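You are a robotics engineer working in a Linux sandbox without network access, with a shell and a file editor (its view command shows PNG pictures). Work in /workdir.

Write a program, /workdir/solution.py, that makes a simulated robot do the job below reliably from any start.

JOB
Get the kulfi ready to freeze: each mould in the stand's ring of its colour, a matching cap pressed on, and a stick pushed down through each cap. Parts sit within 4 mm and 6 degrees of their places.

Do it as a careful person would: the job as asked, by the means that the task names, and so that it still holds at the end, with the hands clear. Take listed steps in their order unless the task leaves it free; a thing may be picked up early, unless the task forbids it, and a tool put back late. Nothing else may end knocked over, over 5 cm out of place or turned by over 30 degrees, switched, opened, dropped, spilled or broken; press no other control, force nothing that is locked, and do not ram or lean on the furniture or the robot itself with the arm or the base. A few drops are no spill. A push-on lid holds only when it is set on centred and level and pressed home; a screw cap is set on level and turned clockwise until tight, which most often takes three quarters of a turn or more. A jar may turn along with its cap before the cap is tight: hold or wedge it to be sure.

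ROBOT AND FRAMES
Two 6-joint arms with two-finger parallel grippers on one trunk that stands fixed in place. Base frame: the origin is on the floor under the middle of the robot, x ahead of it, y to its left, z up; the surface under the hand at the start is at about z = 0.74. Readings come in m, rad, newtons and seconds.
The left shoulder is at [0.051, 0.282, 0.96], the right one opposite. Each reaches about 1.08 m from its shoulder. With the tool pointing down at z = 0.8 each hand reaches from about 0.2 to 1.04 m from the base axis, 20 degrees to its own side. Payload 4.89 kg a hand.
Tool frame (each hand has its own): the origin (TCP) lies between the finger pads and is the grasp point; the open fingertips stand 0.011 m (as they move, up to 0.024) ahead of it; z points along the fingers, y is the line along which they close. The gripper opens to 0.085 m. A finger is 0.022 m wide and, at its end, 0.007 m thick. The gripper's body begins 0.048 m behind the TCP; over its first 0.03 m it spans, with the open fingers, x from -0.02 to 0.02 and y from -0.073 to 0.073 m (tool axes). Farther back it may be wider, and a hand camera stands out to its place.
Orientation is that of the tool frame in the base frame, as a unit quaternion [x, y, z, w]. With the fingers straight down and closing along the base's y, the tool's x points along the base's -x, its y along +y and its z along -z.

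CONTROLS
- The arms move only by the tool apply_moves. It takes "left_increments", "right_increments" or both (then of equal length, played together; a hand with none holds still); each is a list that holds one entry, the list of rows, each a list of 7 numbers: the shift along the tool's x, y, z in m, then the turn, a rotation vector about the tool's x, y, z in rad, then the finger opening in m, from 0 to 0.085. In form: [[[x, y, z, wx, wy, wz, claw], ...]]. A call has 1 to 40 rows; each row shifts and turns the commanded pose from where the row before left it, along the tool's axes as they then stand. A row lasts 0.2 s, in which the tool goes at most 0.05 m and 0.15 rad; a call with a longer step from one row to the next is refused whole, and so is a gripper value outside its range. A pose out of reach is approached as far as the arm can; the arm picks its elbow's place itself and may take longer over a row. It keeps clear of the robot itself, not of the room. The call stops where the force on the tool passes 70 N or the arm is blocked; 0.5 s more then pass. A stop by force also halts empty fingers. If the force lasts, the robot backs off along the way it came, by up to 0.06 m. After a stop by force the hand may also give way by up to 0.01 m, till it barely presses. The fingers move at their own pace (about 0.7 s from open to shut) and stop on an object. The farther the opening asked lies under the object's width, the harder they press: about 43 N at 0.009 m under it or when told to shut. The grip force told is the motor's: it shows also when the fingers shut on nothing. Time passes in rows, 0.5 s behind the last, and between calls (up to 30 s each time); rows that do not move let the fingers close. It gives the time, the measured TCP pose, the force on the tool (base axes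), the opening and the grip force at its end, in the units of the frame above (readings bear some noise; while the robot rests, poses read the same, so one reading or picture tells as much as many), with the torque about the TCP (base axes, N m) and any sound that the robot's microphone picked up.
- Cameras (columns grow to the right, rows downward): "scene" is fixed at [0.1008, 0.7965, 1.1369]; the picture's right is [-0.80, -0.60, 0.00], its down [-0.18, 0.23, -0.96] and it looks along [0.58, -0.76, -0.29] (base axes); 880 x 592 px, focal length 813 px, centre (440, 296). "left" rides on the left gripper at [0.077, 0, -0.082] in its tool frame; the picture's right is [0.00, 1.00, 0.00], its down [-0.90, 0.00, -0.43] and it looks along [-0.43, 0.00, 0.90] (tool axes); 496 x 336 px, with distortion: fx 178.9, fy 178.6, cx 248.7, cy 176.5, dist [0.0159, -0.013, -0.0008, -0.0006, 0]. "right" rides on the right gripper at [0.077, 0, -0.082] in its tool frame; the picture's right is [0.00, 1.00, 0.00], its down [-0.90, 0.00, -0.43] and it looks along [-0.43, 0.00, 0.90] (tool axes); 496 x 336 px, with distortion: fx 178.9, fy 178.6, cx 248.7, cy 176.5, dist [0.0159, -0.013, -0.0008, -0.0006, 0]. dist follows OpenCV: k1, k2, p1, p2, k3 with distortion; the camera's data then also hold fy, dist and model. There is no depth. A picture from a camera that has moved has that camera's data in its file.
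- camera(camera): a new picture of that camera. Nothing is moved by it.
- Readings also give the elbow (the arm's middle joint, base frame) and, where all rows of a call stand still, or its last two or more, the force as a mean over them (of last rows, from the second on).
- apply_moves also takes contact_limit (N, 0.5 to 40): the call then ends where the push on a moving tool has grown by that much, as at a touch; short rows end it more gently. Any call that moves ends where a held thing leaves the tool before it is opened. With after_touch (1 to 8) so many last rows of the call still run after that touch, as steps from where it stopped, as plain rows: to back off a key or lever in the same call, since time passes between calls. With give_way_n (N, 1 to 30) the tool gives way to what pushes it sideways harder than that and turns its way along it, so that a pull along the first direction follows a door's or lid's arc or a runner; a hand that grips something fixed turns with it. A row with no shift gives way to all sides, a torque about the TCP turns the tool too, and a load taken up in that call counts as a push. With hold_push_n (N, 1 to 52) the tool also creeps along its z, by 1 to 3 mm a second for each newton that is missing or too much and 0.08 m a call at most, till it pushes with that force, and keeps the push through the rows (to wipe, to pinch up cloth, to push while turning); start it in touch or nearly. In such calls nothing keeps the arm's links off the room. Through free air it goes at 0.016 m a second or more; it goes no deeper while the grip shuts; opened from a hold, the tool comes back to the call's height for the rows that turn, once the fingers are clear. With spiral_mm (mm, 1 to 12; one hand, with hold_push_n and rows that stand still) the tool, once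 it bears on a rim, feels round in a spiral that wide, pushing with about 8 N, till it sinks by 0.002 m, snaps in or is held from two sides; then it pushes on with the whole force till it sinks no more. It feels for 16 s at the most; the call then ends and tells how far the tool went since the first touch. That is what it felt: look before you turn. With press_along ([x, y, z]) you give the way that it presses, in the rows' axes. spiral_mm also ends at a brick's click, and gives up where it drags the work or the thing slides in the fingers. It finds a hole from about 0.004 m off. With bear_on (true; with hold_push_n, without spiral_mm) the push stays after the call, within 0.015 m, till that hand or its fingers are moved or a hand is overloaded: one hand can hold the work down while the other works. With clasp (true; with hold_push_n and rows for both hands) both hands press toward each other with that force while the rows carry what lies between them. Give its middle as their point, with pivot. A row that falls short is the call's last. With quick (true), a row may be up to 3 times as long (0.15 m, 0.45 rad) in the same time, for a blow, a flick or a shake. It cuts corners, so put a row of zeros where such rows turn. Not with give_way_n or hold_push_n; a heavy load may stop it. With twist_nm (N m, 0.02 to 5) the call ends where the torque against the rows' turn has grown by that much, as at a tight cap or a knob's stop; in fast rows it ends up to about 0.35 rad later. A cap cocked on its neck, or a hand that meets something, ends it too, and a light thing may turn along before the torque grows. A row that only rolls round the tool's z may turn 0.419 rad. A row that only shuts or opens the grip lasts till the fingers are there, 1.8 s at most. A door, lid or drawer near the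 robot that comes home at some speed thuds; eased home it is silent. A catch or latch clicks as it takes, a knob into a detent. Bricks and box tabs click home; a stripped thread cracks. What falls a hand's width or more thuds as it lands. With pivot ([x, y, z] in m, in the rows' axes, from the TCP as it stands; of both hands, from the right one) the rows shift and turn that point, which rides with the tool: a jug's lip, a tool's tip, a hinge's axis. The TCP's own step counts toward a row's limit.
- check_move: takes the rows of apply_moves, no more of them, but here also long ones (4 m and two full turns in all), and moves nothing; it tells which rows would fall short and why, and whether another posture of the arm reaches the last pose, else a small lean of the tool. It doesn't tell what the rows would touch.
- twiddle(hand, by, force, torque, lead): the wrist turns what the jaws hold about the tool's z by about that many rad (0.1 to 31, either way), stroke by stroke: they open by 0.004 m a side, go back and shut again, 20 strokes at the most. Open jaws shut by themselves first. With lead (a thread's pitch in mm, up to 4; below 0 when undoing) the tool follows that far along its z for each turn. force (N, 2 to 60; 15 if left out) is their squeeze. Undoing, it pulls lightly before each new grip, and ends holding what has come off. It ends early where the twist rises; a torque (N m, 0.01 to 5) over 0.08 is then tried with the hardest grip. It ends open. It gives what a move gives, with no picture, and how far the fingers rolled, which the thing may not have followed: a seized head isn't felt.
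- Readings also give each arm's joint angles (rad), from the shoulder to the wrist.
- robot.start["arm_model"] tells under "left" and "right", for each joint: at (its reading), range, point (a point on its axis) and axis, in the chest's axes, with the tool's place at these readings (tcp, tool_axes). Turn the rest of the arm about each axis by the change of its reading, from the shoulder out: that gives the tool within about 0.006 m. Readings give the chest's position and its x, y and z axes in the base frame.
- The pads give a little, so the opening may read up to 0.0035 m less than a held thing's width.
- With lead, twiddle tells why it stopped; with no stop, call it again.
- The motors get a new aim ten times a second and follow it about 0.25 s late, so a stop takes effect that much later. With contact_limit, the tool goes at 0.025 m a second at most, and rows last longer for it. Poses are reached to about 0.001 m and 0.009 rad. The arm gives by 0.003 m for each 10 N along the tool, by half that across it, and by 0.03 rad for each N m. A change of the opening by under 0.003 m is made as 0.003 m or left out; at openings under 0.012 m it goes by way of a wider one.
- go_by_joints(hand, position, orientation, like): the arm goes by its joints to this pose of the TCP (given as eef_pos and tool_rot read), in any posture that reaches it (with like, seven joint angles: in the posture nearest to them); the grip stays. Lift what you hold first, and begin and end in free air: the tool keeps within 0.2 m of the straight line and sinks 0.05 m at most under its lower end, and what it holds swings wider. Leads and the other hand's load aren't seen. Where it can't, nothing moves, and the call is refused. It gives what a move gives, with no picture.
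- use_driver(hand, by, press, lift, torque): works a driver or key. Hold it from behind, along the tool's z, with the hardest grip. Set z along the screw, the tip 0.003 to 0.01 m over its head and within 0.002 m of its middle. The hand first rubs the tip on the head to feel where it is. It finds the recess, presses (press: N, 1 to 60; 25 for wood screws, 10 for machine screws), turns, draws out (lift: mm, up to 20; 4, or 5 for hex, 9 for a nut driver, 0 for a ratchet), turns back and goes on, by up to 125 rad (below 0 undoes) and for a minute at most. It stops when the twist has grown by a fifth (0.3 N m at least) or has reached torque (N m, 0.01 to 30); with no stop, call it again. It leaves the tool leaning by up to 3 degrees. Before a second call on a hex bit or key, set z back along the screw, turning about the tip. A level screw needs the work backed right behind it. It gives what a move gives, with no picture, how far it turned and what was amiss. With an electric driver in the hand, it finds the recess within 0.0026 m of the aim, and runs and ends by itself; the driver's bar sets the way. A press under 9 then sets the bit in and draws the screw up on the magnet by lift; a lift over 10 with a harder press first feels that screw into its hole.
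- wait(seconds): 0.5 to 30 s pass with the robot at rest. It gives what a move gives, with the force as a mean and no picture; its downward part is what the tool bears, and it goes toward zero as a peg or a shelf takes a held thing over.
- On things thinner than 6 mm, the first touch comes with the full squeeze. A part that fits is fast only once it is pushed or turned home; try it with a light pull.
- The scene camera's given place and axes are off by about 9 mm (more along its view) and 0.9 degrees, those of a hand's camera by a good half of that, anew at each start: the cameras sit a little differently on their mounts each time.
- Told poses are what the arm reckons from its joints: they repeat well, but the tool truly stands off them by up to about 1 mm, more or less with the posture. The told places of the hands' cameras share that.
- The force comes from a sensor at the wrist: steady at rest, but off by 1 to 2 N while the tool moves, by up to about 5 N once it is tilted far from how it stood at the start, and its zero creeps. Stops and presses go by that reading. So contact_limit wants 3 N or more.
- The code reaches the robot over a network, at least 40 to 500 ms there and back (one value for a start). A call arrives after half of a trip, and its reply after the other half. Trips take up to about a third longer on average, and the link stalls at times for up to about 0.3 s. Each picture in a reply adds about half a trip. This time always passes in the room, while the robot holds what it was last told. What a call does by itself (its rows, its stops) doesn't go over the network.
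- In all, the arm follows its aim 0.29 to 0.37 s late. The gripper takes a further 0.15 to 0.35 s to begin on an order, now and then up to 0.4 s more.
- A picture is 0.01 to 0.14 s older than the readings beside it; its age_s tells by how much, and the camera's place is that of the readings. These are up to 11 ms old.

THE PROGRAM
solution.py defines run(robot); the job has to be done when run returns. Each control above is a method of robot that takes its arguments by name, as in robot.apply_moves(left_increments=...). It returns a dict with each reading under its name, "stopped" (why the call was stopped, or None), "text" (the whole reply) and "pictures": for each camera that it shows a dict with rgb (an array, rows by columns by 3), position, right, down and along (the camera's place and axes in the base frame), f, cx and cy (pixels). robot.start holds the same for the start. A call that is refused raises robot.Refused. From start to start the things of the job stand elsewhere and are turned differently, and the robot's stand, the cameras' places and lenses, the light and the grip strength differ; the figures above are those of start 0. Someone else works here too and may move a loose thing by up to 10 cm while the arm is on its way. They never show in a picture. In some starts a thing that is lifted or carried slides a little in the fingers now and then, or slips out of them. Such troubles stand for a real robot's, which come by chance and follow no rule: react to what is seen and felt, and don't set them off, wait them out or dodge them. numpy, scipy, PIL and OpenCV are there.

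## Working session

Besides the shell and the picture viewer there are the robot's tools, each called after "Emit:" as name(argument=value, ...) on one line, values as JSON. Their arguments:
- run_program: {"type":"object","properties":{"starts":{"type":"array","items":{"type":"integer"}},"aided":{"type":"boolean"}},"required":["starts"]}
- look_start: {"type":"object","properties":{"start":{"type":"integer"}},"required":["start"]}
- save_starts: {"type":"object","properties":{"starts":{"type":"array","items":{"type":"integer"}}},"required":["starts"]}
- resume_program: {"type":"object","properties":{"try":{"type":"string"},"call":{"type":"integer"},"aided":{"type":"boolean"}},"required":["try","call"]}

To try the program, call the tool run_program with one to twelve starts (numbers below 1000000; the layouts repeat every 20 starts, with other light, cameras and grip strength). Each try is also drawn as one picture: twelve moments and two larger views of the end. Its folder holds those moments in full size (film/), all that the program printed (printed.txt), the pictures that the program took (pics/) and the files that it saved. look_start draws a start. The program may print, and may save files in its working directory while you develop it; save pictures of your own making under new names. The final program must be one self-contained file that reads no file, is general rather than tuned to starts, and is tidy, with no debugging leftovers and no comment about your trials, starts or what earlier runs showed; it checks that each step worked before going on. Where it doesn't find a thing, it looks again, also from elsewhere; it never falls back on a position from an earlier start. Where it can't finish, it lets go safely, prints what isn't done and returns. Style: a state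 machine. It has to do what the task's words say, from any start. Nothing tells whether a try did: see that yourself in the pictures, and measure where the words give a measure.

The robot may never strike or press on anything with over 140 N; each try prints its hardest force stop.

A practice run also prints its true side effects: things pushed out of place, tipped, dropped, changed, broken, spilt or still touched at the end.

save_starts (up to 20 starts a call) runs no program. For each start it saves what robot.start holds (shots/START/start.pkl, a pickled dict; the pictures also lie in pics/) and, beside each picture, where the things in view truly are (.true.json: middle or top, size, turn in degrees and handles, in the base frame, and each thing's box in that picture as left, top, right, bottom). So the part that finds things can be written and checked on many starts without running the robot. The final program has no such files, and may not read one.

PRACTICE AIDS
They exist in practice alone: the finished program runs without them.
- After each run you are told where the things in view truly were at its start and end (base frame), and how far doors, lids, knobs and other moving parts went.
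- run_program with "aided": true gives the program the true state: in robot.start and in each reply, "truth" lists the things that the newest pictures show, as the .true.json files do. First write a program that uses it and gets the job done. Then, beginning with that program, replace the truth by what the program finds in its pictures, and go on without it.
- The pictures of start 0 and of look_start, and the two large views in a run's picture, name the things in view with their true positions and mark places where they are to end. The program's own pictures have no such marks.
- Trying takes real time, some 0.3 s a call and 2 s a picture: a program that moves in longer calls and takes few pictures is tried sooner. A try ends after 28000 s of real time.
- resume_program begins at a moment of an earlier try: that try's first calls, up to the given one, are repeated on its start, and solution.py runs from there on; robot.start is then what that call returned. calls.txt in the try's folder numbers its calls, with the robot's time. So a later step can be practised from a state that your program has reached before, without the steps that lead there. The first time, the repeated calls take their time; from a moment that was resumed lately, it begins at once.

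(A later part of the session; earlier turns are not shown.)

```bash
cd /workdir && cat src/b_xparts.py
```

```text
# ------------------------------------------------------------------ the stand

TABLE_HEIGHT = 0.74
PLATE_RISE, PLATE_RADIUS, BASE_RADIUS = 0.078, 0.090, 0.076
RING_PITCH, RING_RADIUS, HOLE_RADIUS = 0.062, 0.0272, 0.0205
MOULD_RADIUS, MOULD_LENGTH, RIM_RISE = 0.022, 0.098, 0.026
FLANGE_RADIUS, FLANGE_TOP, FLANGE_FOOT = 0.0244, -0.024, -0.026
CAP_RADIUS, CAP_SKIRT, CAP_SEAT = 0.0238, 0.0125, 0.0025
BOSS_RADIUS, BORE_RADIUS, BOSS_HEIGHT = 0.007, 0.005, 0.0078
STICK_RADIUS, STICK_LENGTH, STICK_PROUD = 0.003, 0.125, 0.047
HOLDER_FLOOR, HOLDER_TOP, HOLDER_PITCH = 0.008, 0.038, 0.036
EMPTY, FILLED, CAPPED, FINISHED = range(4)
MOULD, CAP, STICK = range(3)
KINDS, LENGTHS = ("mould", "cap", "stick"), (MOULD_LENGTH, CAP_SKIRT, STICK_LENGTH)
USUAL_HEIGHTS = (PLATE_RISE + RIM_RISE, 0.019, HOLDER_FLOOR + STICK_LENGTH)


@dataclass
class Stand:
    """The plate's middle, the bearing of the first ring, and how far each ring has got."""
    centre: np.ndarray
    angle: float
    stages: list = field(default_factory=lambda: [EMPTY] * 6)

    @property
    def table(self):
        return self.centre[2] - PLATE_RISE

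    def rings(self):
        return self.centre + RING_PITCH * level(self.angle + np.arange(6) * np.pi / 3)

    def moved(self, values):
        return Stand(np.array(values[:3]), float(values[3]), self.stages)

    def load(self, k):
        """The drums that stand in ring k."""
        rim = self.rings()[k] + RIM_RISE * UP
        boss = CAP_SEAT + BOSS_HEIGHT
        return [Drum(rim, UP, MOULD_RADIUS, -RIM_RISE, 0), Drum(rim, UP, CAP_RADIUS, CAP_SEAT - CAP_SKIRT, CAP_SEAT),
                Drum(rim, UP, STICK_RADIUS + 0.001, 0, boss + STICK_PROUD)][:self.stages[k]]

    def screens(self):
        """The drums by which the stand hides what lies around it."""
        return [Drum(self.centre, UP, PLATE_RADIUS, -PLATE_RISE, 0)] + [d for k in range(6) for d in self.load(k)]

    def frame(self):
        """The drums that make up the stand itself."""
        return [Drum(self.centre, UP, PLATE_RADIUS, -0.004, 0), Drum(self.centre, UP, 0.01, -PLATE_RISE, 0.023),
                Drum(self.centre, UP, BASE_RADIUS, -PLATE_RISE, 0.005 - PLATE_RISE)]

    def backdrop(self, colour):
        """Drums that cover the rings of this colour."""
        return [Drum(ring, UP, RING_RADIUS + 0.001, -0.002, 0.001) for ring in self.rings()[colour::3]]

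    def parts(self):
        return [self.seated(kind, k) for k, stage in enumerate(self.stages) for kind in range(stage)]

    def seated(self, kind, k):
        """A part as it sits when it is home in ring k."""
        rise = RIM_RISE + (0, CAP_SEAT, CAP_SEAT + BOSS_HEIGHT + STICK_PROUD)[kind]
        return Part(kind, None if kind == STICK else k % 3, self.rings()[k] + rise * UP, UP)

    def shape(self):
        plate = Drum(self.centre, UP, PLATE_RADIUS, -0.004, 0)
        contours, drums = [Contour(circle(self.centre, UP, PLATE_RADIUS, 72), None, (plate,))], []
        for k, ring in enumerate(self.rings()):
            drums += self.load(k)
            contours.append(Contour(circle(ring, UP, RING_RADIUS), k % 3))
        return contours, drums


def fit_stand(view, stand, height_leeway, reaches, screens=()):
    fit = fit_outlines([view], lambda values, _: stand.moved(values).shape(), [*stand.centre, stand.angle],
                       np.array([0.01, 0.01, height_leeway, 0.1]), reaches, screens)
    return stand.moved(fit.values), fit


def find_stand(view, stand, height_leeway=0.0002, screens=()):
    """The stand as this view shows it, wherever it is, or None."""
    grid = Grid()
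    low, seen = grid.lay(view, view.tints, stand.centre[2])
    rings = grid.ring_mean(low, seen, HOLE_RADIUS - 0.002, RING_RADIUS + 0.002)[0]
    loads = grid.ring_mean(*grid.lay(view, view.tints, stand.centre[2] + 0.02), 0, MOULD_RADIUS)[0]
    white = grid.ring_mean(low, seen, 0, 0.032)[0][..., WHITE]
    angles = stand.angle + np.radians(np.arange(-90, 90, 6))
    scores = np.zeros((len(angles), *white.shape), np.float32)
    for score, angle in zip(scores, angles):
        for k, stage in enumerate(stand.stages):
            shift = np.round(RING_PITCH * level(angle + k * np.pi / 3)[:2] / grid.pitch).astype(int)
            response = np.minimum((rings if stage == EMPTY else loads)[..., k % 3], 0.7)
            score += np.roll(response, -shift, (0, 1)) * (0.4 + 0.6 * white) / 4.2
    for _, xy in grid.peaks(scores.max(0), 0.25, 0.03)[:3]:
        angle = angles[scores[:, apart(grid.xy, xy) == 0].argmax()]
        found, fit = fit_stand(view, stand.moved([*xy, stand.centre[2], angle]), height_leeway, (6, 4, 3, 2), screens)
        if fit.support > 0.6 and fit.count > 120:
            return found
    return None


def solve_mount(arm, views, stand):
    """Measure how the camera sits on the hand from views of the stand; the stand, or None."""
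    sights = [(view, find_stand(view, stand, 0.01)) for view in views]
    sights = [(view, view.project(seen.rings()), seen) for view, seen in sights if seen]
    if len(sights) < len(views) - 1:
        return None
    leeway = np.array([0.006, 0.006, 0.012, 0.012, 0.012, 0.012, 0.05, 0.05, 0.0003, 0.3])
    guess = np.array([*np.zeros(6), *sights[-1][2].centre[:2], stand.centre[2], sights[-1][2].angle])

    def model(values, view):
        view.remount(values[:6])
        return stand.moved(values[6:])

    def misses(values):
        gaps = [view.project(model(values, view).rings()) - pixels for view, pixels, _ in sights]
        return np.concatenate([*np.reshape(gaps, (len(gaps), -1)), 0.3 * (values - guess) / leeway])

    rough = least_squares(misses, guess, x_scale=leeway)
    if abs(rough.fun).max() > 2.5:
        return None
    fit = fit_outlines(views, lambda values, view: model(values, view).shape(), rough.x, leeway, (2, 1.5))
    if fit.support < 0.7:
        return None
    arm.mount, stand = fit.values[:6], stand.moved(fit.values[6:])
    plate = np.median([view.sample(view.raw, view.project(circle(stand.centre, UP, 0.025))) for view in views], (0, 1))
    arm.balance = plate.mean() / plate
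    return stand


# ------------------------------------------------------------------ the loose parts

@dataclass(frozen=True, eq=False)
class Part:
    """A part, placed by its head: a mould's rim, a cap's top face, a stick's upper end."""
    kind: int
    colour: int
    head: np.ndarray
    axis: np.ndarray
    fallen: bool = False

    @property
    def name(self):
        return "stick" if self.kind == STICK else f"{COLOURS[self.colour]} {KINDS[self.kind]}"

    @property
    def foot(self):
        return self.head - LENGTHS[self.kind] * self.axis

    @property
    def middle(self):
        return (self.head + self.foot) / 2

    @property
    def tilt(self):
        return np.arccos(np.clip(self.axis[2], -1, 1))

    def placed(self, head, axis):
        return replace(self, head=head, axis=axis)

    def reversed(self):
        return self.placed(self.foot, -self.axis)

    def held_at(self, pose):
        """From the base frame to the frame of a tool at this pose."""
        return self.placed(pose.inner(self.head), pose.r.inv().apply(self.axis))

    def carried_to(self, pose):
        """From the frame of a tool at this pose to the base frame."""
        return self.placed(pose.outer(self.head), pose.r.apply(self.axis))

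    def drums(self):
        sizes = {MOULD: [(MOULD_RADIUS - 0.0005, FLANGE_TOP, 0), (FLANGE_RADIUS, FLANGE_FOOT, FLANGE_TOP)],
                 CAP: [(CAP_RADIUS, -CAP_SKIRT, 0), (BOSS_RADIUS, 0, BOSS_HEIGHT)],
                 STICK: [(STICK_RADIUS, -STICK_LENGTH, 0)]}[self.kind]
        return [Drum(self.head, self.axis, *size) for size in sizes]

    def solids(self):
        """Drums that hold all of the part."""
        steps = [(0.020, -0.05, -0.026), (0.016, -0.074, -0.05), (0.012, -MOULD_LENGTH, -0.074)] * (self.kind == MOULD)
        return self.drums() + [Drum(self.head, self.axis, *step) for step in steps]

    def screens(self):
        """The drums by which the part hides other things, with some margin."""
        return [drum.grown(0.003) for drum in self.solids()]

    def shape(self, backdrop=()):
        """The outline of a mould or cap, save where it lies against a backdrop of its own colour."""
        drums = self.drums()
        body, own = drums[0], [*drums, *backdrop]
        edges = [(0, body.radius)]
        edges += [(FLANGE_TOP, FLANGE_RADIUS), (FLANGE_FOOT, FLANGE_RADIUS)] if self.kind == MOULD else [(body.low, body.radius)]
        contours = [Contour(circle(self.head + h * self.axis, self.axis, r), self.colour, own) for h, r in edges]
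        if self.kind == CAP:
            contours.append(Contour(circle(self.head + BOSS_HEIGHT * self.axis, self.axis, BORE_RADIUS, 24)))
        return contours, drums


def fit_part(views, part, shift, tilt, reaches, screens=(), backdrop=()):
    """A mould or cap fitted to the views; it may lie about `shift` (x, y, z) and `tilt` from the guess."""
    frame = swing(part.axis)

    def placed(values):
        return part.placed(values[:3], frame.apply(unit(np.array([*values[3:], 1.0]))))

    fit = fit_outlines(views, lambda values, _: placed(values).shape(backdrop), [*part.head, 0, 0],
                       np.array([*shift, tilt, tilt]), reaches, screens)
    return placed(fit.values), fit


def wall_tint(view, mould, screens):
    """How much of its colour a slanting view shows where a mould's wall should be."""
    wall = circle(mould.head - 0.003 * mould.axis, mould.axis, MOULD_RADIUS - 0.0018)
    tints = view.sample(view.tints, view.project(wall))[:, mould.colour]
    return np.average(tints, weights=1.001 - blocked(screens, view.place, wall)[0])


def shaft_cover(view, cap):
    """How fully something that rises from a cap's bore hides the cap's colour in a slanting view."""
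    mouth = cap.head + BOSS_HEIGHT * UP
    lanes = np.outer(np.linspace(-0.002, 0.002, 5), unit(np.cross(UP, mouth - view.place)))
    pixels = view.project(mouth + np.linspace(0.003, 0.009, 7)[:, None, None] * UP + lanes)
    return (1 - view.sample(view.tints, pixels)[..., cap.colour]).mean(0).max() * view.sees(pixels).all()


def lay_beside(stand, view, grid, z):
    """A view's tints on the grid, leaving out what the stand hides."""
    tints, seen = grid.lay(view, view.tints[..., :4], z)
    hidden = blocked(stand.screens(), view.place, grid.points(z).reshape(-1, 3))[0]
    return tints, seen * ~hidden.reshape(seen.shape)


def find_discs(views, kind, stand):
    """The upright moulds or caps that the views may show beside the stand, likeliest first."""
    grid = Grid()
    head = stand.table + USUAL_HEIGHTS[kind]
    middle = head - (0.012, 0.006)[kind]
    total, weight = 0.0, 0.0
    for view in views:
        tints, seen = lay_beside(stand, view, grid, middle)
        inside, share = grid.ring_mean(tints, seen, 0, 0.024)
        around = grid.ring_mean(tints, seen, 0.036, 0.044)[0]
        total += (inside - 0.7 * around - 0.7 * around[..., WHITE:]) * share[..., None] ** 2
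        weight += share[..., None] ** 2
    score = total / np.maximum(weight, 0.8) * (apart(grid.xy, stand.centre) > PLATE_RADIUS)[..., None]
    found = []
    for colour in range(3):
        for _, xy in grid.peaks(score[..., colour], 0.22, 0.03)[:8]:
            part, fit = fit_part(views, Part(kind, colour, np.array([*xy, head]), UP), (0.005, 0.005, (0.0003, 0.003)[kind]),
                                 (0.003, 0.1)[kind], (5, 4, 3, 2, 1.5), stand.screens())
            found.append((fit.support * min(1.0, fit.count / 150), part))
    kept = []
    for support, part in sorted(found, key=lambda entry: -entry[0]):
        if support > 0.33 and all(apart(part.head, other.head) > 0.025 for other in kept):
            kept.append(part)
    return kept


def find_lodgers(views, stand):
    """The moulds that stand in rings which are thought to be empty."""
    found = []
    for k, colour in product(range(6), range(3)):
        mould = replace(stand.seated(MOULD, k), colour=colour)
        screens = [drum for j in range(6) for drum in stand.load(j)]
        tints = [wall_tint(view, mould, screens) for view in views if view.sees(view.project(mould.solids()[0].rims())).all()]
        if stand.stages[k] == EMPTY and min(tints, default=0) > 0.7:
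            found.append(mould)
    return found


def stick_scores(views, grid, head, bed=None):
    """How much each cell looks, in its two best views, like an upright stick ending at `head` (in wood at `bed`)."""
    scores = []
    for view in views:
        side = 0.0065 * unit(np.cross(UP, grid.points(0) - view.place))
        ridges, shown = [], []
        for drop in (-0.016, -0.008, *np.linspace(0.002, 0.065, 8)):
            pixels = [view.project(grid.points(head - drop) + k * side).astype(np.float32) for k in (-1, 0, 1)]
            left, middle, right = (cv2.remap(view.straw, p, None, cv2.INTER_LINEAR) for p in pixels)
            ridges.append(np.tanh(middle - np.maximum(left, right)).clip(-0.3))
            shown.append(view.sees(pixels[1]))
        score = np.mean(ridges[2:], 0) - 0.6 * np.mean(ridges[:2], 0).clip(0)
        if bed is not None:
            score *= grid.ring_mean(*grid.lay(view, view.tints[..., WOOD:], bed), 0.005, 0.011)[0][..., 0]
        oblique = np.clip(apart(grid.xy, view.place) / (view.place[2] - head) / 0.25, 0, 1) * np.all(shown, 0)
        scores.append(oblique * np.sqrt(score.clip(0)))
    return (np.sort(scores, 0)[-2:].prod(0) ** (1 / min(len(views), 2))).astype(np.float32)


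def find_sticks(views, stand):
    """The sticks that stand in a row in their holder, likeliest first."""
    grid, head = Grid(pitch=0.002), stand.table + USUAL_HEIGHTS[STICK]
    score = stick_scores(views, grid, head, stand.table + HOLDER_TOP)
    score *= apart(grid.xy, stand.centre) > PLATE_RADIUS
    votes = cv2.dilate(score, np.ones((3, 3))) ** 4
    best, slots = 0.0, []
    for angle in np.radians(np.arange(0, 180, 1.5)):
        steps = np.round(np.outer(np.arange(6) - 2.5, level(angle)[:2]) * HOLDER_PITCH / grid.pitch).astype(int)
        row = sum(np.roll(votes, -step, (0, 1)) for step in steps)
        if row.max() > best:
            best, slots = row.max(), grid.xy[np.unravel_index(row.argmax(), row.shape)] + steps * grid.pitch
    found = [peak for slot in slots for peak in grid.peaks(score * (apart(grid.xy, slot) < 0.005), 0.4, 0.02)]
    return [Part(STICK, None, np.array([*xy, head]), UP) for _, xy in sorted(found, key=lambda p: -p[0])]


def refine_stick(views, stick):
    """An upright stick measured again near where it is thought to be, and its score."""
    grid = Grid(stick.head[:2] - 0.012, stick.head[:2] + 0.012, 0.0005)
    score = stick_scores(views, grid, stick.head[2])
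    weight = (score - 0.85 * score.max()).clip(0) + 1e-12
    xy = (grid.xy * weight[..., None]).sum((0, 1)) / weight.sum()
    return stick.placed(np.array([*xy, stick.head[2]]), UP), float(score.max())


def held_tip(view, stick):
    """Where a held stick's tip is, seen against the white plate and at the depth expected, or None."""
    tip, shaft = view.project(np.array([stick.foot, stick.foot + 0.02 * stick.axis]))
    along = unit(tip - shaft)
    across = along[::-1] * [1, -1]
    rows, columns = np.arange(-24, 20, 0.25), np.arange(-9, 9.01, 0.25)
    patch = view.sample(view.rgb, tip + rows[:, None, None] * along + columns[:, None] * across)
    yellow = (patch[..., 0] - patch[..., 2]) / np.median(patch)
    radius = STICK_RADIUS * view.focal[0] / np.linalg.norm(stick.foot - view.place)
    half = int(round(4 * radius))
    gap = half + 8
    smooth = gaussian_filter1d(yellow, 3, axis=1, mode="nearest")
    ridge = (smooth[:, gap:-gap] - np.maximum(smooth[:, :-2 * gap], smooth[:, 2 * gap:])).clip(0)
    total = np.cumsum(ridge, 0) / 20
    end = 2 * total[20:-20] - total[:-40] - total[40:]
    row, column = np.add(np.unravel_index(end.argmax(), end.shape), (20, gap))
    if end.max() < 0.1:
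        return None
    slope = gaussian_filter1d(yellow[max(row - 24, 0):row - 6].mean(0), 2, order=1, mode="nearest")
    middle = np.mean([steepest(-sign * slope, columns, column + sign * half) for sign in (-1, 1)])
    profile = yellow[:, abs(columns - middle) <= 1.3].mean(1)
    last = steepest(-gaussian_filter1d(profile, 2, order=1, mode="nearest"), rows, row)
    overhang = radius * (1 - np.linalg.norm(np.cross(unit(stick.foot - view.place), stick.axis)))
    sight = view.sight(tip + (last - overhang) * along + middle * across)
    return view.place + sight * ((stick.foot - view.place) @ stick.axis) / (sight @ stick.axis)


def steepest(slope, places, near):
    """The middle of the slope's peak close to an index."""
    window = slice(max(near - 10, 0), near + 11)
    weight = (slope[window] - 0.5 * slope[window].max()).clip(0) + 1e-12
    return weight @ places[window] / weight.sum()


def find_card(views, stand):
    """Drums that cover the white things which lean back from the table behind the parts."""
    grid = Grid(pitch=0.005)
    layers = [lay_beside(stand, view, grid, stand.table) for view in views]
    seen = np.array([layer[1] for layer in layers]) > 0
    white = np.where(seen, [layer[0][..., WHITE] for layer in layers], 1).min(0) > 0.5
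    white &= (seen.sum(0) > 1) & (grid.xy[..., 0] > stand.centre[0]) & (apart(grid.xy, stand.centre) > PLATE_RADIUS)
    white = cv2.morphologyEx(white.astype(np.uint8), cv2.MORPH_CLOSE, np.ones((5, 5)))
    white = cv2.morphologyEx(white, cv2.MORPH_OPEN, np.ones((5, 5)))
    feet = [grid.xy[white[:, j].argmax(), j] for j in range(0, white.shape[1], 3) if white[:, j].any()]
    return [Drum(np.array([x + 0.012, y, stand.table]), unit(np.array([0.45, 0.0, 1.0])), 0.014, 0, 0.28) for x, y in feet]
```

```bash
cd /workdir && cat src/b_ystrays.py src/c_arm.py
```

```text
# ------------------------------------------------------------------ parts that have fallen

def evolve(rate, middles, axes, shift, turn, rounds=16, brood=120):
    """The best (rating, middle, axis) bred from these poses, with steps that shrink from `shift` and `turn`."""
    dice = np.random.default_rng(0)
    for scale in np.geomspace(1, 0.06, rounds):
        best = np.argsort(-rate(middles, axes))[:brood // 8]
        parents = np.concatenate([best, dice.choice(best, brood)])
        noise = dice.normal(size=(2, len(parents), 3)) * scale * (np.arange(len(parents)) >= len(best))[:, None]
        middles, axes = middles[parents] + shift * noise[0], unit(axes[parents] + turn * noise[1])
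    return float(rate(middles[:1], axes[:1])[0]), middles[0], axes[0]


def directions(count):
    """Unit vectors spread evenly over the sphere, from below to above."""
    height = np.linspace(-1, 1, count)
    return level(2.39996 * np.arange(count)) * np.sqrt(1 - height ** 2)[:, None] + np.outer(height, UP)


class Hunt:
    """A search of some views for one kind of part, lying any way, among the stand and the known parts."""

    def __init__(self, views, kind, colour, stand, parts):
        self.views, self.kind, self.colour, self.stand = views, kind, colour, stand
        solids = [drum.grown(0.001) for drum in stand.frame() + [d for part in parts for d in part.solids()]]
        self.tops = [np.where(view.clear, view.cover(solids), np.float32(9)) for view in views]

    def visible(self, index, pixels, heights):
        return cv2.remap(self.tops[index], pixels, None, cv2.INTER_NEAREST, borderValue=9) < heights + 0.002

    def volume(self, grid, heights):
        """The mean of the views' clues at each height and cell."""
        total, count = np.zeros((2, len(heights), *grid.xy.shape[:2]), np.float32)
        for index, view in enumerate(self.views):
            clues = self.clues(index)
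            for layer, z in enumerate(heights):
                pixels = view.project(grid.points(z)).astype(np.float32)
                seen = self.visible(index, pixels, z)
                total[layer] += seen * cv2.remap(clues, pixels, None, cv2.INTER_LINEAR)
                count[layer] += seen
        return total / (count + 1.5)

    def find(self, low, high):
        """The distinct (rating, part) between two corners of the table, best first; one is a full match."""
        found = []
        for rating, middle, axis in sorted(self.fits(low, high), key=lambda fit: -fit[0]):
            if all(np.linalg.norm(middle - part.middle) > 0.04 for _, part in found):
                found.append((rating, Part(self.kind, self.colour, middle + axis * LENGTHS[self.kind] / 2, axis, True)))
        return found


class DiscHunt(Hunt):
    """Finds a mould or a cap by how well its silhouette fills the patches of its colour."""
    LEAD, PROOF = 0.08, 0.25
    PROFILES = ((0.049, 0.022), (0.024, 0.0235), (-0.049, 0.008)), ((0.0063, CAP_RADIUS), (-0.0063, CAP_RADIUS))

    def __init__(self, views, kind, colour, stand, parts):
        super().__init__(views, kind, colour, stand, parts)
        alike = [drum for part in parts if part.colour == colour for drum in part.screens()]
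        alike += [drum.grown(0.001) for drum in stand.backdrop(colour)]
        self.tints = [np.clip(2 * view.tints[..., colour], 0, 1) for view in views]
        self.fresh = [tint * (view.cover(alike) == 0) * view.clear for view, tint in zip(views, self.tints)]

    def clues(self, index):
        return cv2.GaussianBlur(self.fresh[index], (0, 0), 3)

    def rate(self, gains, middles, axes):
        across = unit(np.cross(axes, [0.48, 0.64, 0.6]))
        turns = level(np.arange(14) * np.pi / 7)
        spokes = turns[:, :1] * across[:, None] + turns[:, 1:2] * np.cross(axes, across)[:, None]
        points = np.concatenate([(middles + h * axes)[:, None] + r * spokes for h, r in self.PROFILES[self.kind]], 1)
        rating = np.zeros(len(axes))
        for view, gain, corner in gains:
            for k, pixels in enumerate(np.round((view.project(points) - corner) * 8).astype(np.int32)):
                inside = cv2.fillConvexPoly(np.zeros(gain.shape, np.uint8), cv2.convexHull(pixels), 1, shift=3)
                rating[k] += cv2.mean(gain, inside)[0] * cv2.countNonZero(inside) / len(gains)
        return rating - 20 * (self.stand.table - 0.002 - points[..., 2].min(1)).clip(0)

    def fit(self, middle):
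        gains, (span, area) = [], ((0.11, 0.0027), (0.065, 0.0018))[self.kind]
        for index, view in enumerate(self.views):
            scale, pixel = view.focal[0] / ((middle - view.place) @ view.axes[:, 2]), view.project(middle)
            if view.sees(pixel):
                corner = np.maximum(pixel - span * scale, 0).astype(int)
                window = tuple(slice(low, int(mid + span * scale)) for low, mid in zip(corner[::-1], pixel[::-1]))
                open_to_view = self.tops[index][window] < middle[2] + 0.01
                gain = self.fresh[index][window] - (1 - self.tints[index][window]) * open_to_view
                gains.append((view, (gain / (area * scale ** 2)).astype(np.float32), corner))
        return evolve(lambda *poses: self.rate(gains, *poses), np.tile(middle, (200, 1)), directions(200),
                      0.2 * LENGTHS[self.kind] + 0.003, 0.35)

    def fits(self, low, high):
        grid, heights = Grid(low, high, 0.005), self.stand.table + np.arange(0.012, 0.125, 0.008)
        volume = self.volume(grid, heights)
        return [self.fit(np.array([*xy, heights[volume[:, apart(grid.xy, xy) == 0].argmax()]]))
                for _, xy in grid.peaks(volume.max(0), 0.25, 0.04, 4)]


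def ridge(left, middle, right):
    """How much the colours across a line look like a stick before anything else, from 0 to 1."""
    contrast = np.sqrt(((middle - left) * (middle - right)).mean(-1).clip(0))
    r, g, b = np.moveaxis(middle, -1, 0)
    straw = np.minimum.reduce([(r - g) / 0.06, (0.4 - r + g) / 0.1, (g - b - 0.6 * (r - g)) / 0.05, (g + 0.55) / 0.25])
    return straw.clip(0, 1) * contrast / (contrast + 0.1)


class StickHunt(Hunt):
    """Finds a stick by the ridge that it draws in each view and that the hunt `before` did not show."""
    LEAD, PROOF = 0.12, 0.3
    ALONG = (np.arange(40) - 19.5) * STICK_LENGTH / 32

    def __init__(self, views, stand, parts, before=None):
        super().__init__(views, STICK, None, stand, parts)
        self.before = before

    def clues(self, index):
        shade, best = self.views[index].shade, 0.0
        for way in level(np.arange(12) * np.pi / 12)[:, :2]:
            brush = cv2.line(np.zeros((11, 11), np.float32), *np.round(5 + np.outer([-5, 5], way)).astype(int).tolist(), 1)
            middle = cv2.filter2D(shade, -1, brush / brush.sum())
            side = np.round(4.2 * way * [1, -1]).astype(int)
            best = np.maximum(best, ridge(np.roll(middle, side, (0, 1)), middle, np.roll(middle, -side, (0, 1))))
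        return best.astype(np.float32)

    def ridges(self, middles, axes):
        """For ten stretches of each line, the end ones beyond the stick: the views' ridges summed, and their number."""
        points, total, count = middles[:, None] + self.ALONG[:, None] * axes[:, None], 0.0, 0.0
        for index, view in enumerate(self.views):
            pixels = view.project(points)
            way = pixels[:, -1:] - pixels[:, :1]
            radius = STICK_RADIUS * view.focal[0] / np.linalg.norm(points - view.place, axis=-1, keepdims=True)
            lines = [(pixels + offset * unit(way)[..., ::-1] * [1, -1]).astype(np.float32)
                     for offset in (-radius - 2.5, -0.8 * radius, 0, 0.8 * radius, radius + 2.5)]
            seen = self.visible(index, lines[2], points[..., 2]).reshape(-1, 10, 4).mean(2) > 0.7
            seen &= np.linalg.norm(way, axis=-1) > 16
            if seen.any():
                left, *inner, right = (cv2.remap(view.shade, line, None, cv2.INTER_LINEAR).reshape(-1, 10, 4, 3).mean(2)
                                       for line in lines)
                marks = ridge(left, np.array(inner), right)
                total = total + seen * (0.7 * marks.max(0) + 0.3 * marks[1])
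            count = count + seen
        return total, count

    def rate(self, middles, axes):
        total, count = self.ridges(middles, axes)
        old, old_count = self.before.ridges(middles, axes)
        marks = (total - count * np.maximum(0.1, old / (old_count + 0.5))) / (count + 1.5)
        lowest = middles[:, 2] - abs(axes[:, 2]) * STICK_LENGTH / 2 - self.stand.table
        afloat = (10 * (lowest - 0.014)).clip(0, 0.25) * (apart(middles, self.stand.centre) > PLATE_RADIUS + 0.03)
        return 2 * marks[:, 1:-1].mean(1) - 0.6 * marks[:, [0, -1]].max(1).clip(0) - 20 * (0.002 - lowest).clip(0) - afloat

    def fits(self, low, high):
        grid, heights, axes = Grid(low, high), self.stand.table + np.arange(0.003, 0.12, 0.004), directions(1600)[800:]
        volume = self.volume(grid, heights) - self.before.volume(grid, heights)
        origin, pitch = np.array([heights[0], *low]), np.array([0.004, grid.pitch, grid.pitch])
        seeds, fits = [], []
        for _, xy in grid.peaks(volume.max(0), 0.05, 0.02, 100):
            point = np.array([*xy, heights[volume[:, apart(grid.xy, xy) == 0].argmax()]])
            line = point + np.linspace(-0.05, 0.05, 25)[:, None, None] * axes
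            marks = map_coordinates(volume, np.moveaxis((line[..., [2, 0, 1]] - origin) / pitch, -1, 0), order=1).mean(0)
            seeds.append((marks.max(), point, axes[marks.argmax()]))
        for _, point, axis in sorted(seeds, key=lambda seed: -seed[0]):
            if len(fits) < 12 and sum(np.linalg.norm(point - fit[1]) < 0.06 for fit in fits) < 4:
                middles = point + np.outer(np.linspace(-0.05, 0.05, 41), axis)
                fits.append(evolve(self.rate, middles, np.tile(axis, (41, 1)), 0.005, 0.08))
        return fits


def bore_shade(views, cap):
    """How much darker the views are at the mouth of a cap's bore than around it."""
    shades = []
    for view in views:
        mouth = cap.head + (BOSS_HEIGHT if (view.place - cap.head) @ cap.axis > 0 else -CAP_SEAT) * cap.axis
        inner, outer = (view.project(circle(mouth, cap.axis, radius, 12)) for radius in (0.002, 0.0075))
        if view.sees(outer).all():
            shades.append(np.percentile(view.sample(view.shade, outer).mean(-1), 30) - view.sample(view.shade, inner).mean())
    return np.mean(shades or [0.0])


# ------------------------------------------------------------------ the arms

FINGERTIP = 0.024


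class Arm:
    """One arm with its gripper and camera."""
    HAND, WRIST, SIDE_STEP, LINKS = 0.242, 0.1, 0.133, 0.817
    SWEET_SPOT = unit(np.array([-0.14, 0.0, 1.0]))
    LENS = np.array([0.077, 0.0, -0.082])
    BODY = ((0, 0, -0.075, 0.03), (0, 0, -0.115, 0.045), (0, 0, -0.175, 0.045), (-0.05, 0, -0.095, 0.023),
            (0.05, 0, -0.11, 0.025), (0.082, 0, -0.095, 0.028))

    def __init__(self, robot, side):
        self.robot, self.side = robot, side
        self.reply = robot.start
        chest = np.array(robot.start["chest position"])
        self.base = chest + np.array(robot.start["arm_model"][side]["point"][0])
        self.aim = self.pose
        self.opening = 0.085
        self.snapped = False
        self.mount = np.zeros(6)
        self.balance = np.ones(3)

    def reading(self, name):
        return np.array(self.reply[f"{self.side}_{name}"])

    @property
    def pose(self):
        return Pose(self.reading("eef_pos"), Rotation.from_quat(self.reading("tool_rot")))

    def outward(self, point):
        return bearing(point - self.base)

    def plane(self, pose):
        """Bearing of the upright plane in which the arm's long links lie."""
        wrist = pose.p + self.HAND * pose.back
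        return self.outward(wrist) + np.arcsin(min(1.0, self.SIDE_STEP / apart(wrist, self.base)))

    def heading(self, pose):
        """The tool's heading, counted so that the last joint's stop is never crossed."""
        facing = bearing((swing(pose.back).inv() * pose.r).apply([-1.0, 0.0, 0.0]))
        return self.plane(pose) + wrap(facing - self.plane(pose))

    def wrist(self, pose):
        """The places of the wrist's three joints, from the hand inward."""
        normal, last = level(self.plane(pose) + np.pi / 2), pose.p + self.HAND * pose.back
        middle = last - self.WRIST * unit(np.cross(normal, pose.back))
        return np.array([last, middle, middle + self.SIDE_STEP * normal])

    def spare(self, pose):
        """How much reach is left at this pose; below zero where it cannot be taken."""
        plane, wrist = self.plane(pose), self.wrist(pose)
        if abs(self.heading(pose) - plane) > 2.8 or abs(level(plane + np.pi / 2) @ pose.back) > 0.85:
            return -1.0
        span = np.linalg.norm(wrist[-1] - self.base)
        off_body = np.hypot(wrist[:, 0], (np.sign(self.base[1]) * wrist[:, 1]).clip(0)) - (0.215, 0.215, 0.14)
        return min(self.LINKS - 0.012 - span, span - 0.3, off_body.min())

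    def spheres(self, pose, opening):
        """The middles and the radii of spheres that cover the gripper, its camera and the wrist."""
        half = opening / 2
        tip = FINGERTIP - 7.2 * half ** 2
        finger = np.array([[0.006, half + 0.004, tip - 0.006, 0.006], [-0.006, half + 0.004, tip - 0.006, 0.006],
                           [0, half + 0.008, tip - 0.024, 0.012], [0, half + 0.014, tip - 0.044, 0.015],
                           [0, 0.036 + 0.45 * half, -0.056, 0.02]])
        hand = np.concatenate([finger, finger * [1, -1, 1, 1], self.BODY])
        return np.concatenate([pose.outer(hand[:, :3]), self.wrist(pose)]), np.append(hand[:, 3], [0.06] * 3)

    def viewpoint(self, target, r, height, through=None):
        """The pose of this attitude and height that shows the target above the fingers, or behind a held point."""
        lens, ray = r.apply(self.LENS), r.apply(self.SWEET_SPOT if through is None else through - self.LENS)
        return Pose(target - lens + ray * (height + lens[2] - target[2]) / ray[2], r)

    def path(self, start, goal, step):
        turn = [self.heading(start), self.heading(goal)]
        tilt = [swing(start.back).as_rotvec(), swing(goal.back).as_rotvec()]
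        angle = np.hypot(turn[1] - turn[0], np.linalg.norm(tilt[1] - tilt[0]))
        count = int(max(np.linalg.norm(goal.p - start.p) / step, angle / 0.12)) + 1
        return [Pose(start.p + t * (goal.p - start.p),
                     Rotation.from_rotvec(tilt[0] + t * (tilt[1] - tilt[0]))
                     * attitude(turn[0] + t * (turn[1] - turn[0])))
                for t in np.arange(1, count + 1) / count]

    def send(self, poses, **options):
        """One call that leads the tool through the poses; why it stopped, if it did."""
        rows, last = [], self.aim
        for pose in poses:
            turn = (last.r.inv() * pose.r).as_rotvec()
            rows.append([*last.inner(pose.p).tolist(), *turn.tolist(), float(self.opening)])
            last = pose
        self.reply = self.robot.apply_moves(**{f"{self.side}_increments": [rows]}, **options)
        self.aim = last
        self.snapped |= "snap" in str(self.reply.get("heard"))
        stopped = self.reply["stopped"]
        if stopped and "left the tool" in stopped:
            self.aim = self.pose
            raise Setback(f"the part slipped out of the {self.side} hand")
        return stopped

    def move(self, *goals, step=0.04):
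        """Go through free air along straight legs."""
        if self.spare(goals[-1]) < -0.01:
            raise Setback(f"a goal is out of the {self.side} hand's reach")
        for _ in range(3):
            poses = [self.aim]
            for goal in goals:
                poses += self.path(poses[-1], goal, step)
            poses = poses[1:] + poses[-1:]
            for first in range(0, len(poses), 40):
                stopped = self.send(poses[first:first + 40])
                if stopped:
                    self.aim = self.pose
                    raise Setback(f"the {self.side} hand was stopped: {stopped}")
            miss, twist = np.linalg.norm(self.pose.p - self.aim.p), (self.pose.r.inv() * self.aim.r).magnitude()
            if miss < 0.0015 and twist < 0.015:
                return
            self.aim, goals = Pose(self.pose.p, self.aim.r if twist < 0.015 else self.pose.r), goals[-1:]
        raise Setback(f"the {self.side} hand fell short of its goal")

    def travel(self, goal, height):
        """Go up to this height, across and down."""
        legs = [self.aim.at_height(height)] * bool(self.aim.p[2] < height - 0.001)
        legs += [goal.at_height(height)] * bool(goal.p[2] < height - 0.001)
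        self.move(*legs, goal, step=0.025 if self.holding else 0.04)

    def feel(self, goal, limit):
        """Go straight toward the goal until something pushes back; whether something did."""
        start, way = self.aim.p, goal.p - self.aim.p
        length = np.linalg.norm(way)
        if length < 1e-6 or not self.send(self.path(self.aim, goal, max(0.003, length / 38)), contact_limit=limit):
            return False
        self.aim = Pose(start + unit(way) * ((self.pose.p - start) @ unit(way)), goal.r)
        return True

    def spiral(self, width):
        """Feel round on a rim for the way in."""
        self.send([self.aim] * 3, hold_push_n=8, spiral_mm=width, press_along=self.aim.r.inv().apply(-UP).tolist())
        self.aim = self.pose

    def trimmed(self, goal, point):
        """The goal, shifted to make up for how far a held point now stands sideways of its aim."""
        return goal.shifted((self.aim.outer(point) - self.pose.outer(point)) * [1, 1, 0])

    def grip(self, opening):
        self.opening = opening
        self.send([self.aim] * 2)

    @property
    def holding(self):
        return self.opening + 0.002 < self.reading("grip_width") < self.opening + 0.016

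    def look(self):
        picture = self.robot.camera(camera=self.side)["pictures"][self.side]
        return View(picture, self)
```

```bash
cd /workdir && cat src/d_plan.py
```

```text
# ------------------------------------------------------------------ how to hold a part

@dataclass(frozen=True)
class Hold:
    """A way to pinch a part."""
    lean: float           # of the fingers, against the part's axis
    depth: float          # of the pinched point, below the part's head
    pad: tuple            # where that point lies between the fingers: tool x and z
    wide: float           # the opening for coming and going
    shut: float
    final: bool = True    # whether the part can go into the stand like this
    probe: float = 0.0    # how far the fingertips feel on for something to rest on
    slack: float = 0.005  # how far short of their place they may come to rest

    @property
    def aslant(self):
        return abs(self.lean) > 0.7

    def pose(self, part, heading):
        r = attitude(heading, self.lean, part.axis)
        return Pose(part.head - self.depth * part.axis - r.apply([self.pad[0], 0.0, self.pad[1]]), r)

    def approach(self, part, heading):
        """The three poses by which the fingers come round the part."""
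        pose = self.pose(part, heading)
        if not self.aslant:
            return pose.shifted(0.03 * part.axis), pose.shifted(0.03 * part.axis), pose
        near = pose.shifted(0.014 * unit(pose.back - (pose.back @ part.axis) * part.axis))
        return near.shifted(0.035 * pose.back), near, pose


def corner_hold(lean, depth):
    """A lying stick is pinched by the fingertips' lowest corners, just above what it lies on."""
    pad = np.sign(lean) * (0.0022 * np.cos(lean) - 0.011), FINGERTIP - 0.0022 * abs(np.sin(lean))
    return Hold(lean, depth, pad, 0.016, 0.0, 0 < lean < 1 and depth < 0.02, 0.007, 0.011)


SLANTS = (0.75, -0.75, 1.15, -1.15, 1.57, -1.57, 2.0, -2.0, 2.35, -2.35)
UPRIGHT_HOLDS = (
    [Hold(lean, 0.010, (0, 0.012), 0.058, 0.038) for lean in (0.0, 0.17, 0.35)],
    [Hold(lean, -0.011 * np.tan(lean), (0, FINGERTIP), 0.028, 0.004, lean == 0, 0.007) for lean in (0.0, 0.15, 0.3)],
    [Hold(lean, 0.015, (0, 0.005), 0.020, 0.0) for lean in (0.0, 0.2, 0.4, 0.6)])
FALLEN_HOLDS = (
    [Hold(lean, 0.008, (0, 0.012), 0.060, 0.038, 0 <= lean < 1) for lean in (0.0, 0.4, 0.6, 0.85, *SLANTS)]
    + [Hold(lean, 0.050, (0, 0.014), 0.046, 0.026, False) for lean in SLANTS[2:]],
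    [replace(hold, final=False) for hold in UPRIGHT_HOLDS[CAP]]
    + [Hold(lean, 0.006, (0, 0.016), 0.062, 0.042, False) for lean in (0.0, 0.4, -0.4, *SLANTS)],
    UPRIGHT_HOLDS[STICK] + [corner_hold(lean, depth) for lean in SLANTS[:6] for depth in (0.01, 0.03, 0.05, 0.075, 0.1)])
RESTING_TILTS = np.radians([78, 96]), np.radians([0, 90]), np.radians([90])
HEADROOM, IMPOSSIBLE = 0.016, 1000.0


@dataclass
class Errand:
    """One part on its way to a ring, or else to a free spot from which it can be taken on."""
    arm: Arm
    part: Part
    hold: Hold
    heading: float
    ring: int
    relay: bool = False
    held: Part = None
    goal: Pose = None
    tries: int = 0
    home: bool = False

    def aim_at(self, place, heading):
        """Set the goal at which the held part has this place."""
        r = attitude(heading, self.hold.lean, place.axis)
        r = r * Rotation.from_rotvec(np.cross(self.held.axis, r.inv().apply(place.axis)))
        self.goal = Pose(place.head - r.apply(self.held.head), r)


# ------------------------------------------------------------------ what is known of the scene

class Obstacles:
    """Drums on a table, which the hand has to keep clear of."""

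    def __init__(self, drums, table):
        self.origin, self.axis, self.radius, self.low, self.high = map(np.array, zip(*drums))
        self.table = table

    def distance(self, points):
        offset = points[..., None, :] - self.origin
        along = (offset * self.axis).sum(-1)
        beside = np.sqrt(((offset ** 2).sum(-1) - along ** 2).clip(0)) - self.radius
        return np.hypot(beside.clip(0), np.maximum(self.low - along, along - self.high).clip(0)).min(-1)

    def room(self, middles, radii):
        return np.minimum(self.distance(middles), middles[..., 2] - self.table) - radii


class Scene:
    """The stand, the loose parts and the furniture around them."""
    BEDS = {MOULD: (0.047, PLATE_RISE), STICK: (0.022, HOLDER_TOP)}

    def __init__(self):
        self.stand = Stand(np.array([0.0, 0.0, TABLE_HEIGHT + PLATE_RISE]), 0.5)
        self.loose, self.card, self.beds = [], [], {kind: [] for kind in self.BEDS}
        self.phantoms, self.failed_grasps = [], []
        self.reference = StickHunt([], self.stand, [])

    def others(self, part):
        return [other for other in self.loose if part is None or np.linalg.norm(other.middle - part.middle) > 0.002]

    def lack(self, kind, colour):
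        """How many such parts are still needed and not accounted for."""
        stages = self.stand.stages if colour is None else self.stand.stages[colour::3]
        return sum(stage <= kind for stage in stages) - sum((part.kind, part.colour) == (kind, colour) for part in self.loose)

    def take_stock(self, views, first_kind):
        """List the parts that stand upright, and the rack and the holder that they stand in."""
        found = find_lodgers(views, self.stand) + find_sticks(views, self.stand)
        found += [part for kind in range(first_kind, STICK) for part in find_discs(views, kind, self.stand)]
        self.loose = []
        for part in found:
            doubted = any(part.kind == old.kind and apart(part.head, old.head) < 0.015 for old in self.phantoms)
            self.loose += [part] * (self.lack(part.kind, part.colour) > 0 and not doubted)
        for kind, (radius, top) in self.BEDS.items():
            feet = [np.array([*part.head[:2], self.stand.table]) for part in self.loose if part.kind == kind]
            if sum(all(apart(foot, drum.origin) > 0.01 for drum in self.beds[kind]) for foot in feet) > 1:
                self.beds[kind] = [Drum(foot, UP, radius, 0, top) for foot in feet]
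        if self.lack(STICK, None) == 0:
            self.reference = self.hunt(views, STICK, None)

    def hunt(self, views, kind, colour):
        known = self.stand.parts() + self.loose
        if kind == STICK:
            return StickHunt(views, self.stand, known, self.reference if self.lack(STICK, None) else None)
        return DiscHunt(views, kind, colour, self.stand, known)

    def enter(self, part):
        """List a part that was hunted for; it counts as fallen unless it stands as parts do at the start."""
        part = part.reversed() if part.kind == STICK and part.axis[2] < 0 else part
        usual = self.stand.table + USUAL_HEIGHTS[part.kind]
        if part.tilt < 0.2 and abs(part.head[2] - usual) < 0.01:
            part = part if part.kind == CAP else part.placed(np.array([*part.head[:2], usual]), UP)
            part = replace(part, fallen=False)
        self.loose.append(part)

    def obstacles(self, without=None):
        drums = [drum for part in self.stand.parts() + self.others(without) for drum in part.solids()]
        return Obstacles(drums + self.stand.frame() + self.beds[MOULD] + self.beds[STICK] + self.card, self.stand.table)

    def height(self, held=None):
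        """The TCP's height at which the hand, and what it holds, pass over all the parts."""
        tallest = self.stand.table + USUAL_HEIGHTS[STICK]
        if FINISHED in self.stand.stages:
            tallest = self.stand.seated(STICK, 0).head[2]
        return tallest + HEADROOM + max(0.03, np.linalg.norm([held.head, held.foot], axis=1).max() if held else 0.0)

    def lookout(self, arm, r, held):
        """The pose from which a held part and the stand are measured; a stick's tip lies before the plate's middle."""
        return arm.viewpoint(self.stand.centre, r, self.height(held), held.foot if held.kind == STICK else None)

    def free_spot(self, part):
        """A place on the bare table before the stand, with room for the hand."""
        obstacles = self.obstacles(part)
        spots = [np.array([max(self.stand.centre[0] - back, 0.38), y, self.stand.table])
                 for back in (0.21, 0.26) for y in (0.05, -0.05, 0.15, -0.15)]
        return max(spots, key=lambda spot: min(obstacles.distance(spot), 0.11))

    def way_out(self, part):
        """The level shift that draws a part out from under the plate."""
        rims = np.concatenate([drum.rims() for drum in part.solids()])
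        under = rims[rims[:, 2] < self.stand.centre[2] - 0.005]
        shifts = np.outer(np.arange(0, 0.15, 0.005), level(bearing(part.middle - self.stand.centre)))
        return next((s for s in shifts if (apart(under + s, self.stand.centre) > PLATE_RADIUS + 0.008).all()), shifts[-1])


# ------------------------------------------------------------------ planning

class Planner:
    """Chooses which hand takes which part, and how."""

    def __init__(self, scene, arms):
        self.scene, self.arms = scene, arms

    def cost(self, arm, part, hold, heading, obstacles, in_stand=False, leeway=0.0):
        """How awkward it is for this arm to hold the part where it is."""
        scene, (far, near, pose) = self.scene, hold.approach(part, heading)
        failures = sum(np.linalg.norm(pose.p - old.p) < 0.012 and (old.r.inv() * pose.r).magnitude() < 0.4
                       for old in scene.failed_grasps)
        if pose.back[2] < 0.53 or (part.fallen and failures > 1):
            return IMPOSSIBLE
        held = part.held_at(pose)
        visits = [pose, pose.at_height(scene.height(held))] + [scene.lookout(arm, pose.r, held)] * in_stand
        spare = min(arm.spare(visit) for visit in visits)
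        if spare < -leeway:
            return IMPOSSIBLE
        shifts = [np.zeros(3)]
        if part.fallen:
            shifts = [0.005 * unit(near.p - pose.p), near.p - pose.p, *(far.p - pose.p + np.outer(np.arange(7) * 0.02, UP))]
        middles, radii = arm.spheres(pose, hold.wide)
        room = obstacles.room(middles + np.array(shifts)[:, None], radii).min(0)
        if room.min() < 0.001:
            return IMPOSSIBLE
        cost = ((1 - room / 0.022).clip(0) ** 2).sum() + max(0, 1 - spare / 0.04) ** 2 + np.arccos(min(pose.back[2], 1))
        cost += 0.1 * (arm.heading(pose) - arm.outward(pose.p)) ** 2
        in_line = [abs(np.sin(heading - scene.stand.angle - k * np.pi / 3)) < 0.25
                   for k, stage in enumerate(scene.stand.stages) if stage == FINISHED and in_stand and hold.lean > 0.1]
        return cost + 2 * (failures + any(in_line))

    def best_heading(self, arm, part, hold, obstacles, **options):
        """(cost, heading) of the best way round to use this hold."""
        headings = (bearing(part.axis) if part.tilt > 0.3 else arm.outward(part.head)) + np.radians(np.arange(-180, 180, 15))
        return min((self.cost(arm, part, hold, heading, obstacles, **options), heading) for heading in headings)

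    def best_take(self, arm, part, hold):
        """(cost, heading, part) of the best way to take a part; either end of a fallen stick may serve as its head."""
        ends, obstacles = [part] + [part.reversed()] * (part.fallen and part.kind == STICK), self.scene.obstacles(part)
        return min(((*self.best_heading(arm, end, hold, obstacles), end) for end in ends), key=lambda take: take[0])

    def best_put(self, arm, kind, k, hold, leeway=0.0):
        """(cost, heading) of the best way to put a part into ring k."""
        seated = self.scene.stand.seated(kind, k)
        return self.best_heading(arm, seated, hold, self.scene.obstacles(seated), in_stand=True, leeway=leeway)

    def best_rest(self, arm, part, hold):
        """(cost, heading, place) of the best way to lay a part down, reckoned a little above a free spot."""
        spot, obstacles, rests = self.scene.free_spot(part) + 0.006 * UP, self.scene.obstacles(part), []
        for tilt, side in product(RESTING_TILTS[part.kind], (1, -1)):
            axis = np.array([0.0, side * np.sin(tilt), np.cos(tilt)])
            place = Part(part.kind, part.colour, axis * LENGTHS[part.kind] / 2, axis, bool(tilt))
            place = place.placed(place.head + spot - min(drum.rims()[:, 2].min() for drum in place.solids()) * UP, axis)
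            cost, heading = self.best_heading(arm, place, hold, obstacles)
            rests.append((cost + 6 * tilt * (part.kind == CAP), heading, place))
        return min(rests, key=lambda rest: rest[0])

    def direct_errand(self, parts, holds, rings, busy, setbacks):
        """The easiest errand of a plan that serves as many rings as can be, or None."""
        costs, errands, kind = np.full((len(rings), len(parts)), IMPOSSIBLE), {}, parts[0].kind
        for arm, hold in product(self.arms, [hold for hold in holds if hold.final]):
            takes = [self.best_take(arm, part, hold) for part in parts]
            for i, k in enumerate(rings):
                put = self.best_put(arm, kind, k, hold)[0] + (arm not in busy)
                for j, (take, heading, part) in enumerate(takes):
                    if part.colour in (None, k % 3) and take + put < costs[i, j]:
                        costs[i, j], errands[i, j] = take + put, Errand(arm, part, hold, heading, k)
        pairs = [pair for pair in zip(*linear_sum_assignment(costs)) if pair in errands]
        return errands.get(min(pairs, key=lambda pair: costs[pair] + setbacks[kind, rings[pair[0]]], default=None))

    def relay_errand(self, parts, holds, rings):
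        """An errand that brings a part to a free spot, where it can be taken better, or None."""
        best, errand = IMPOSSIBLE, None
        for part, arm, hold in product(parts, self.arms, holds):
            wanted = [k for k in rings if part.colour in (None, k % 3)]
            if wanted and (part.fallen or (part.kind == CAP and apart(part.head, self.scene.free_spot(part)) > 0.12)):
                take, heading, end = self.best_take(arm, part, hold)
                if take < best and (cost := take + self.best_rest(arm, end, hold)[0]) < best:
                    best, errand = cost, Errand(arm, end, hold, heading, wanted[0], relay=True)
        return errand

    def next_errand(self, kind, rings, busy, setbacks):
        """What to do next: first the fallen parts, then those in a ring by chance, then the rest."""
        parts = [part for part in self.scene.loose if part.kind == kind]
        upright = [part for part in parts if not part.fallen]
        lodgers = [part for part in upright if apart(part.head, self.scene.stand.centre) < PLATE_RADIUS]
        for group, holds in (([part for part in parts if part.fallen], FALLEN_HOLDS[kind]),
                             (lodgers, UPRIGHT_HOLDS[kind]), (upright, UPRIGHT_HOLDS[kind])):
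            errand = group and (self.direct_errand(group, holds, rings, busy, setbacks) or self.relay_errand(group, holds, rings))
            if errand:
                return errand
        return None
```

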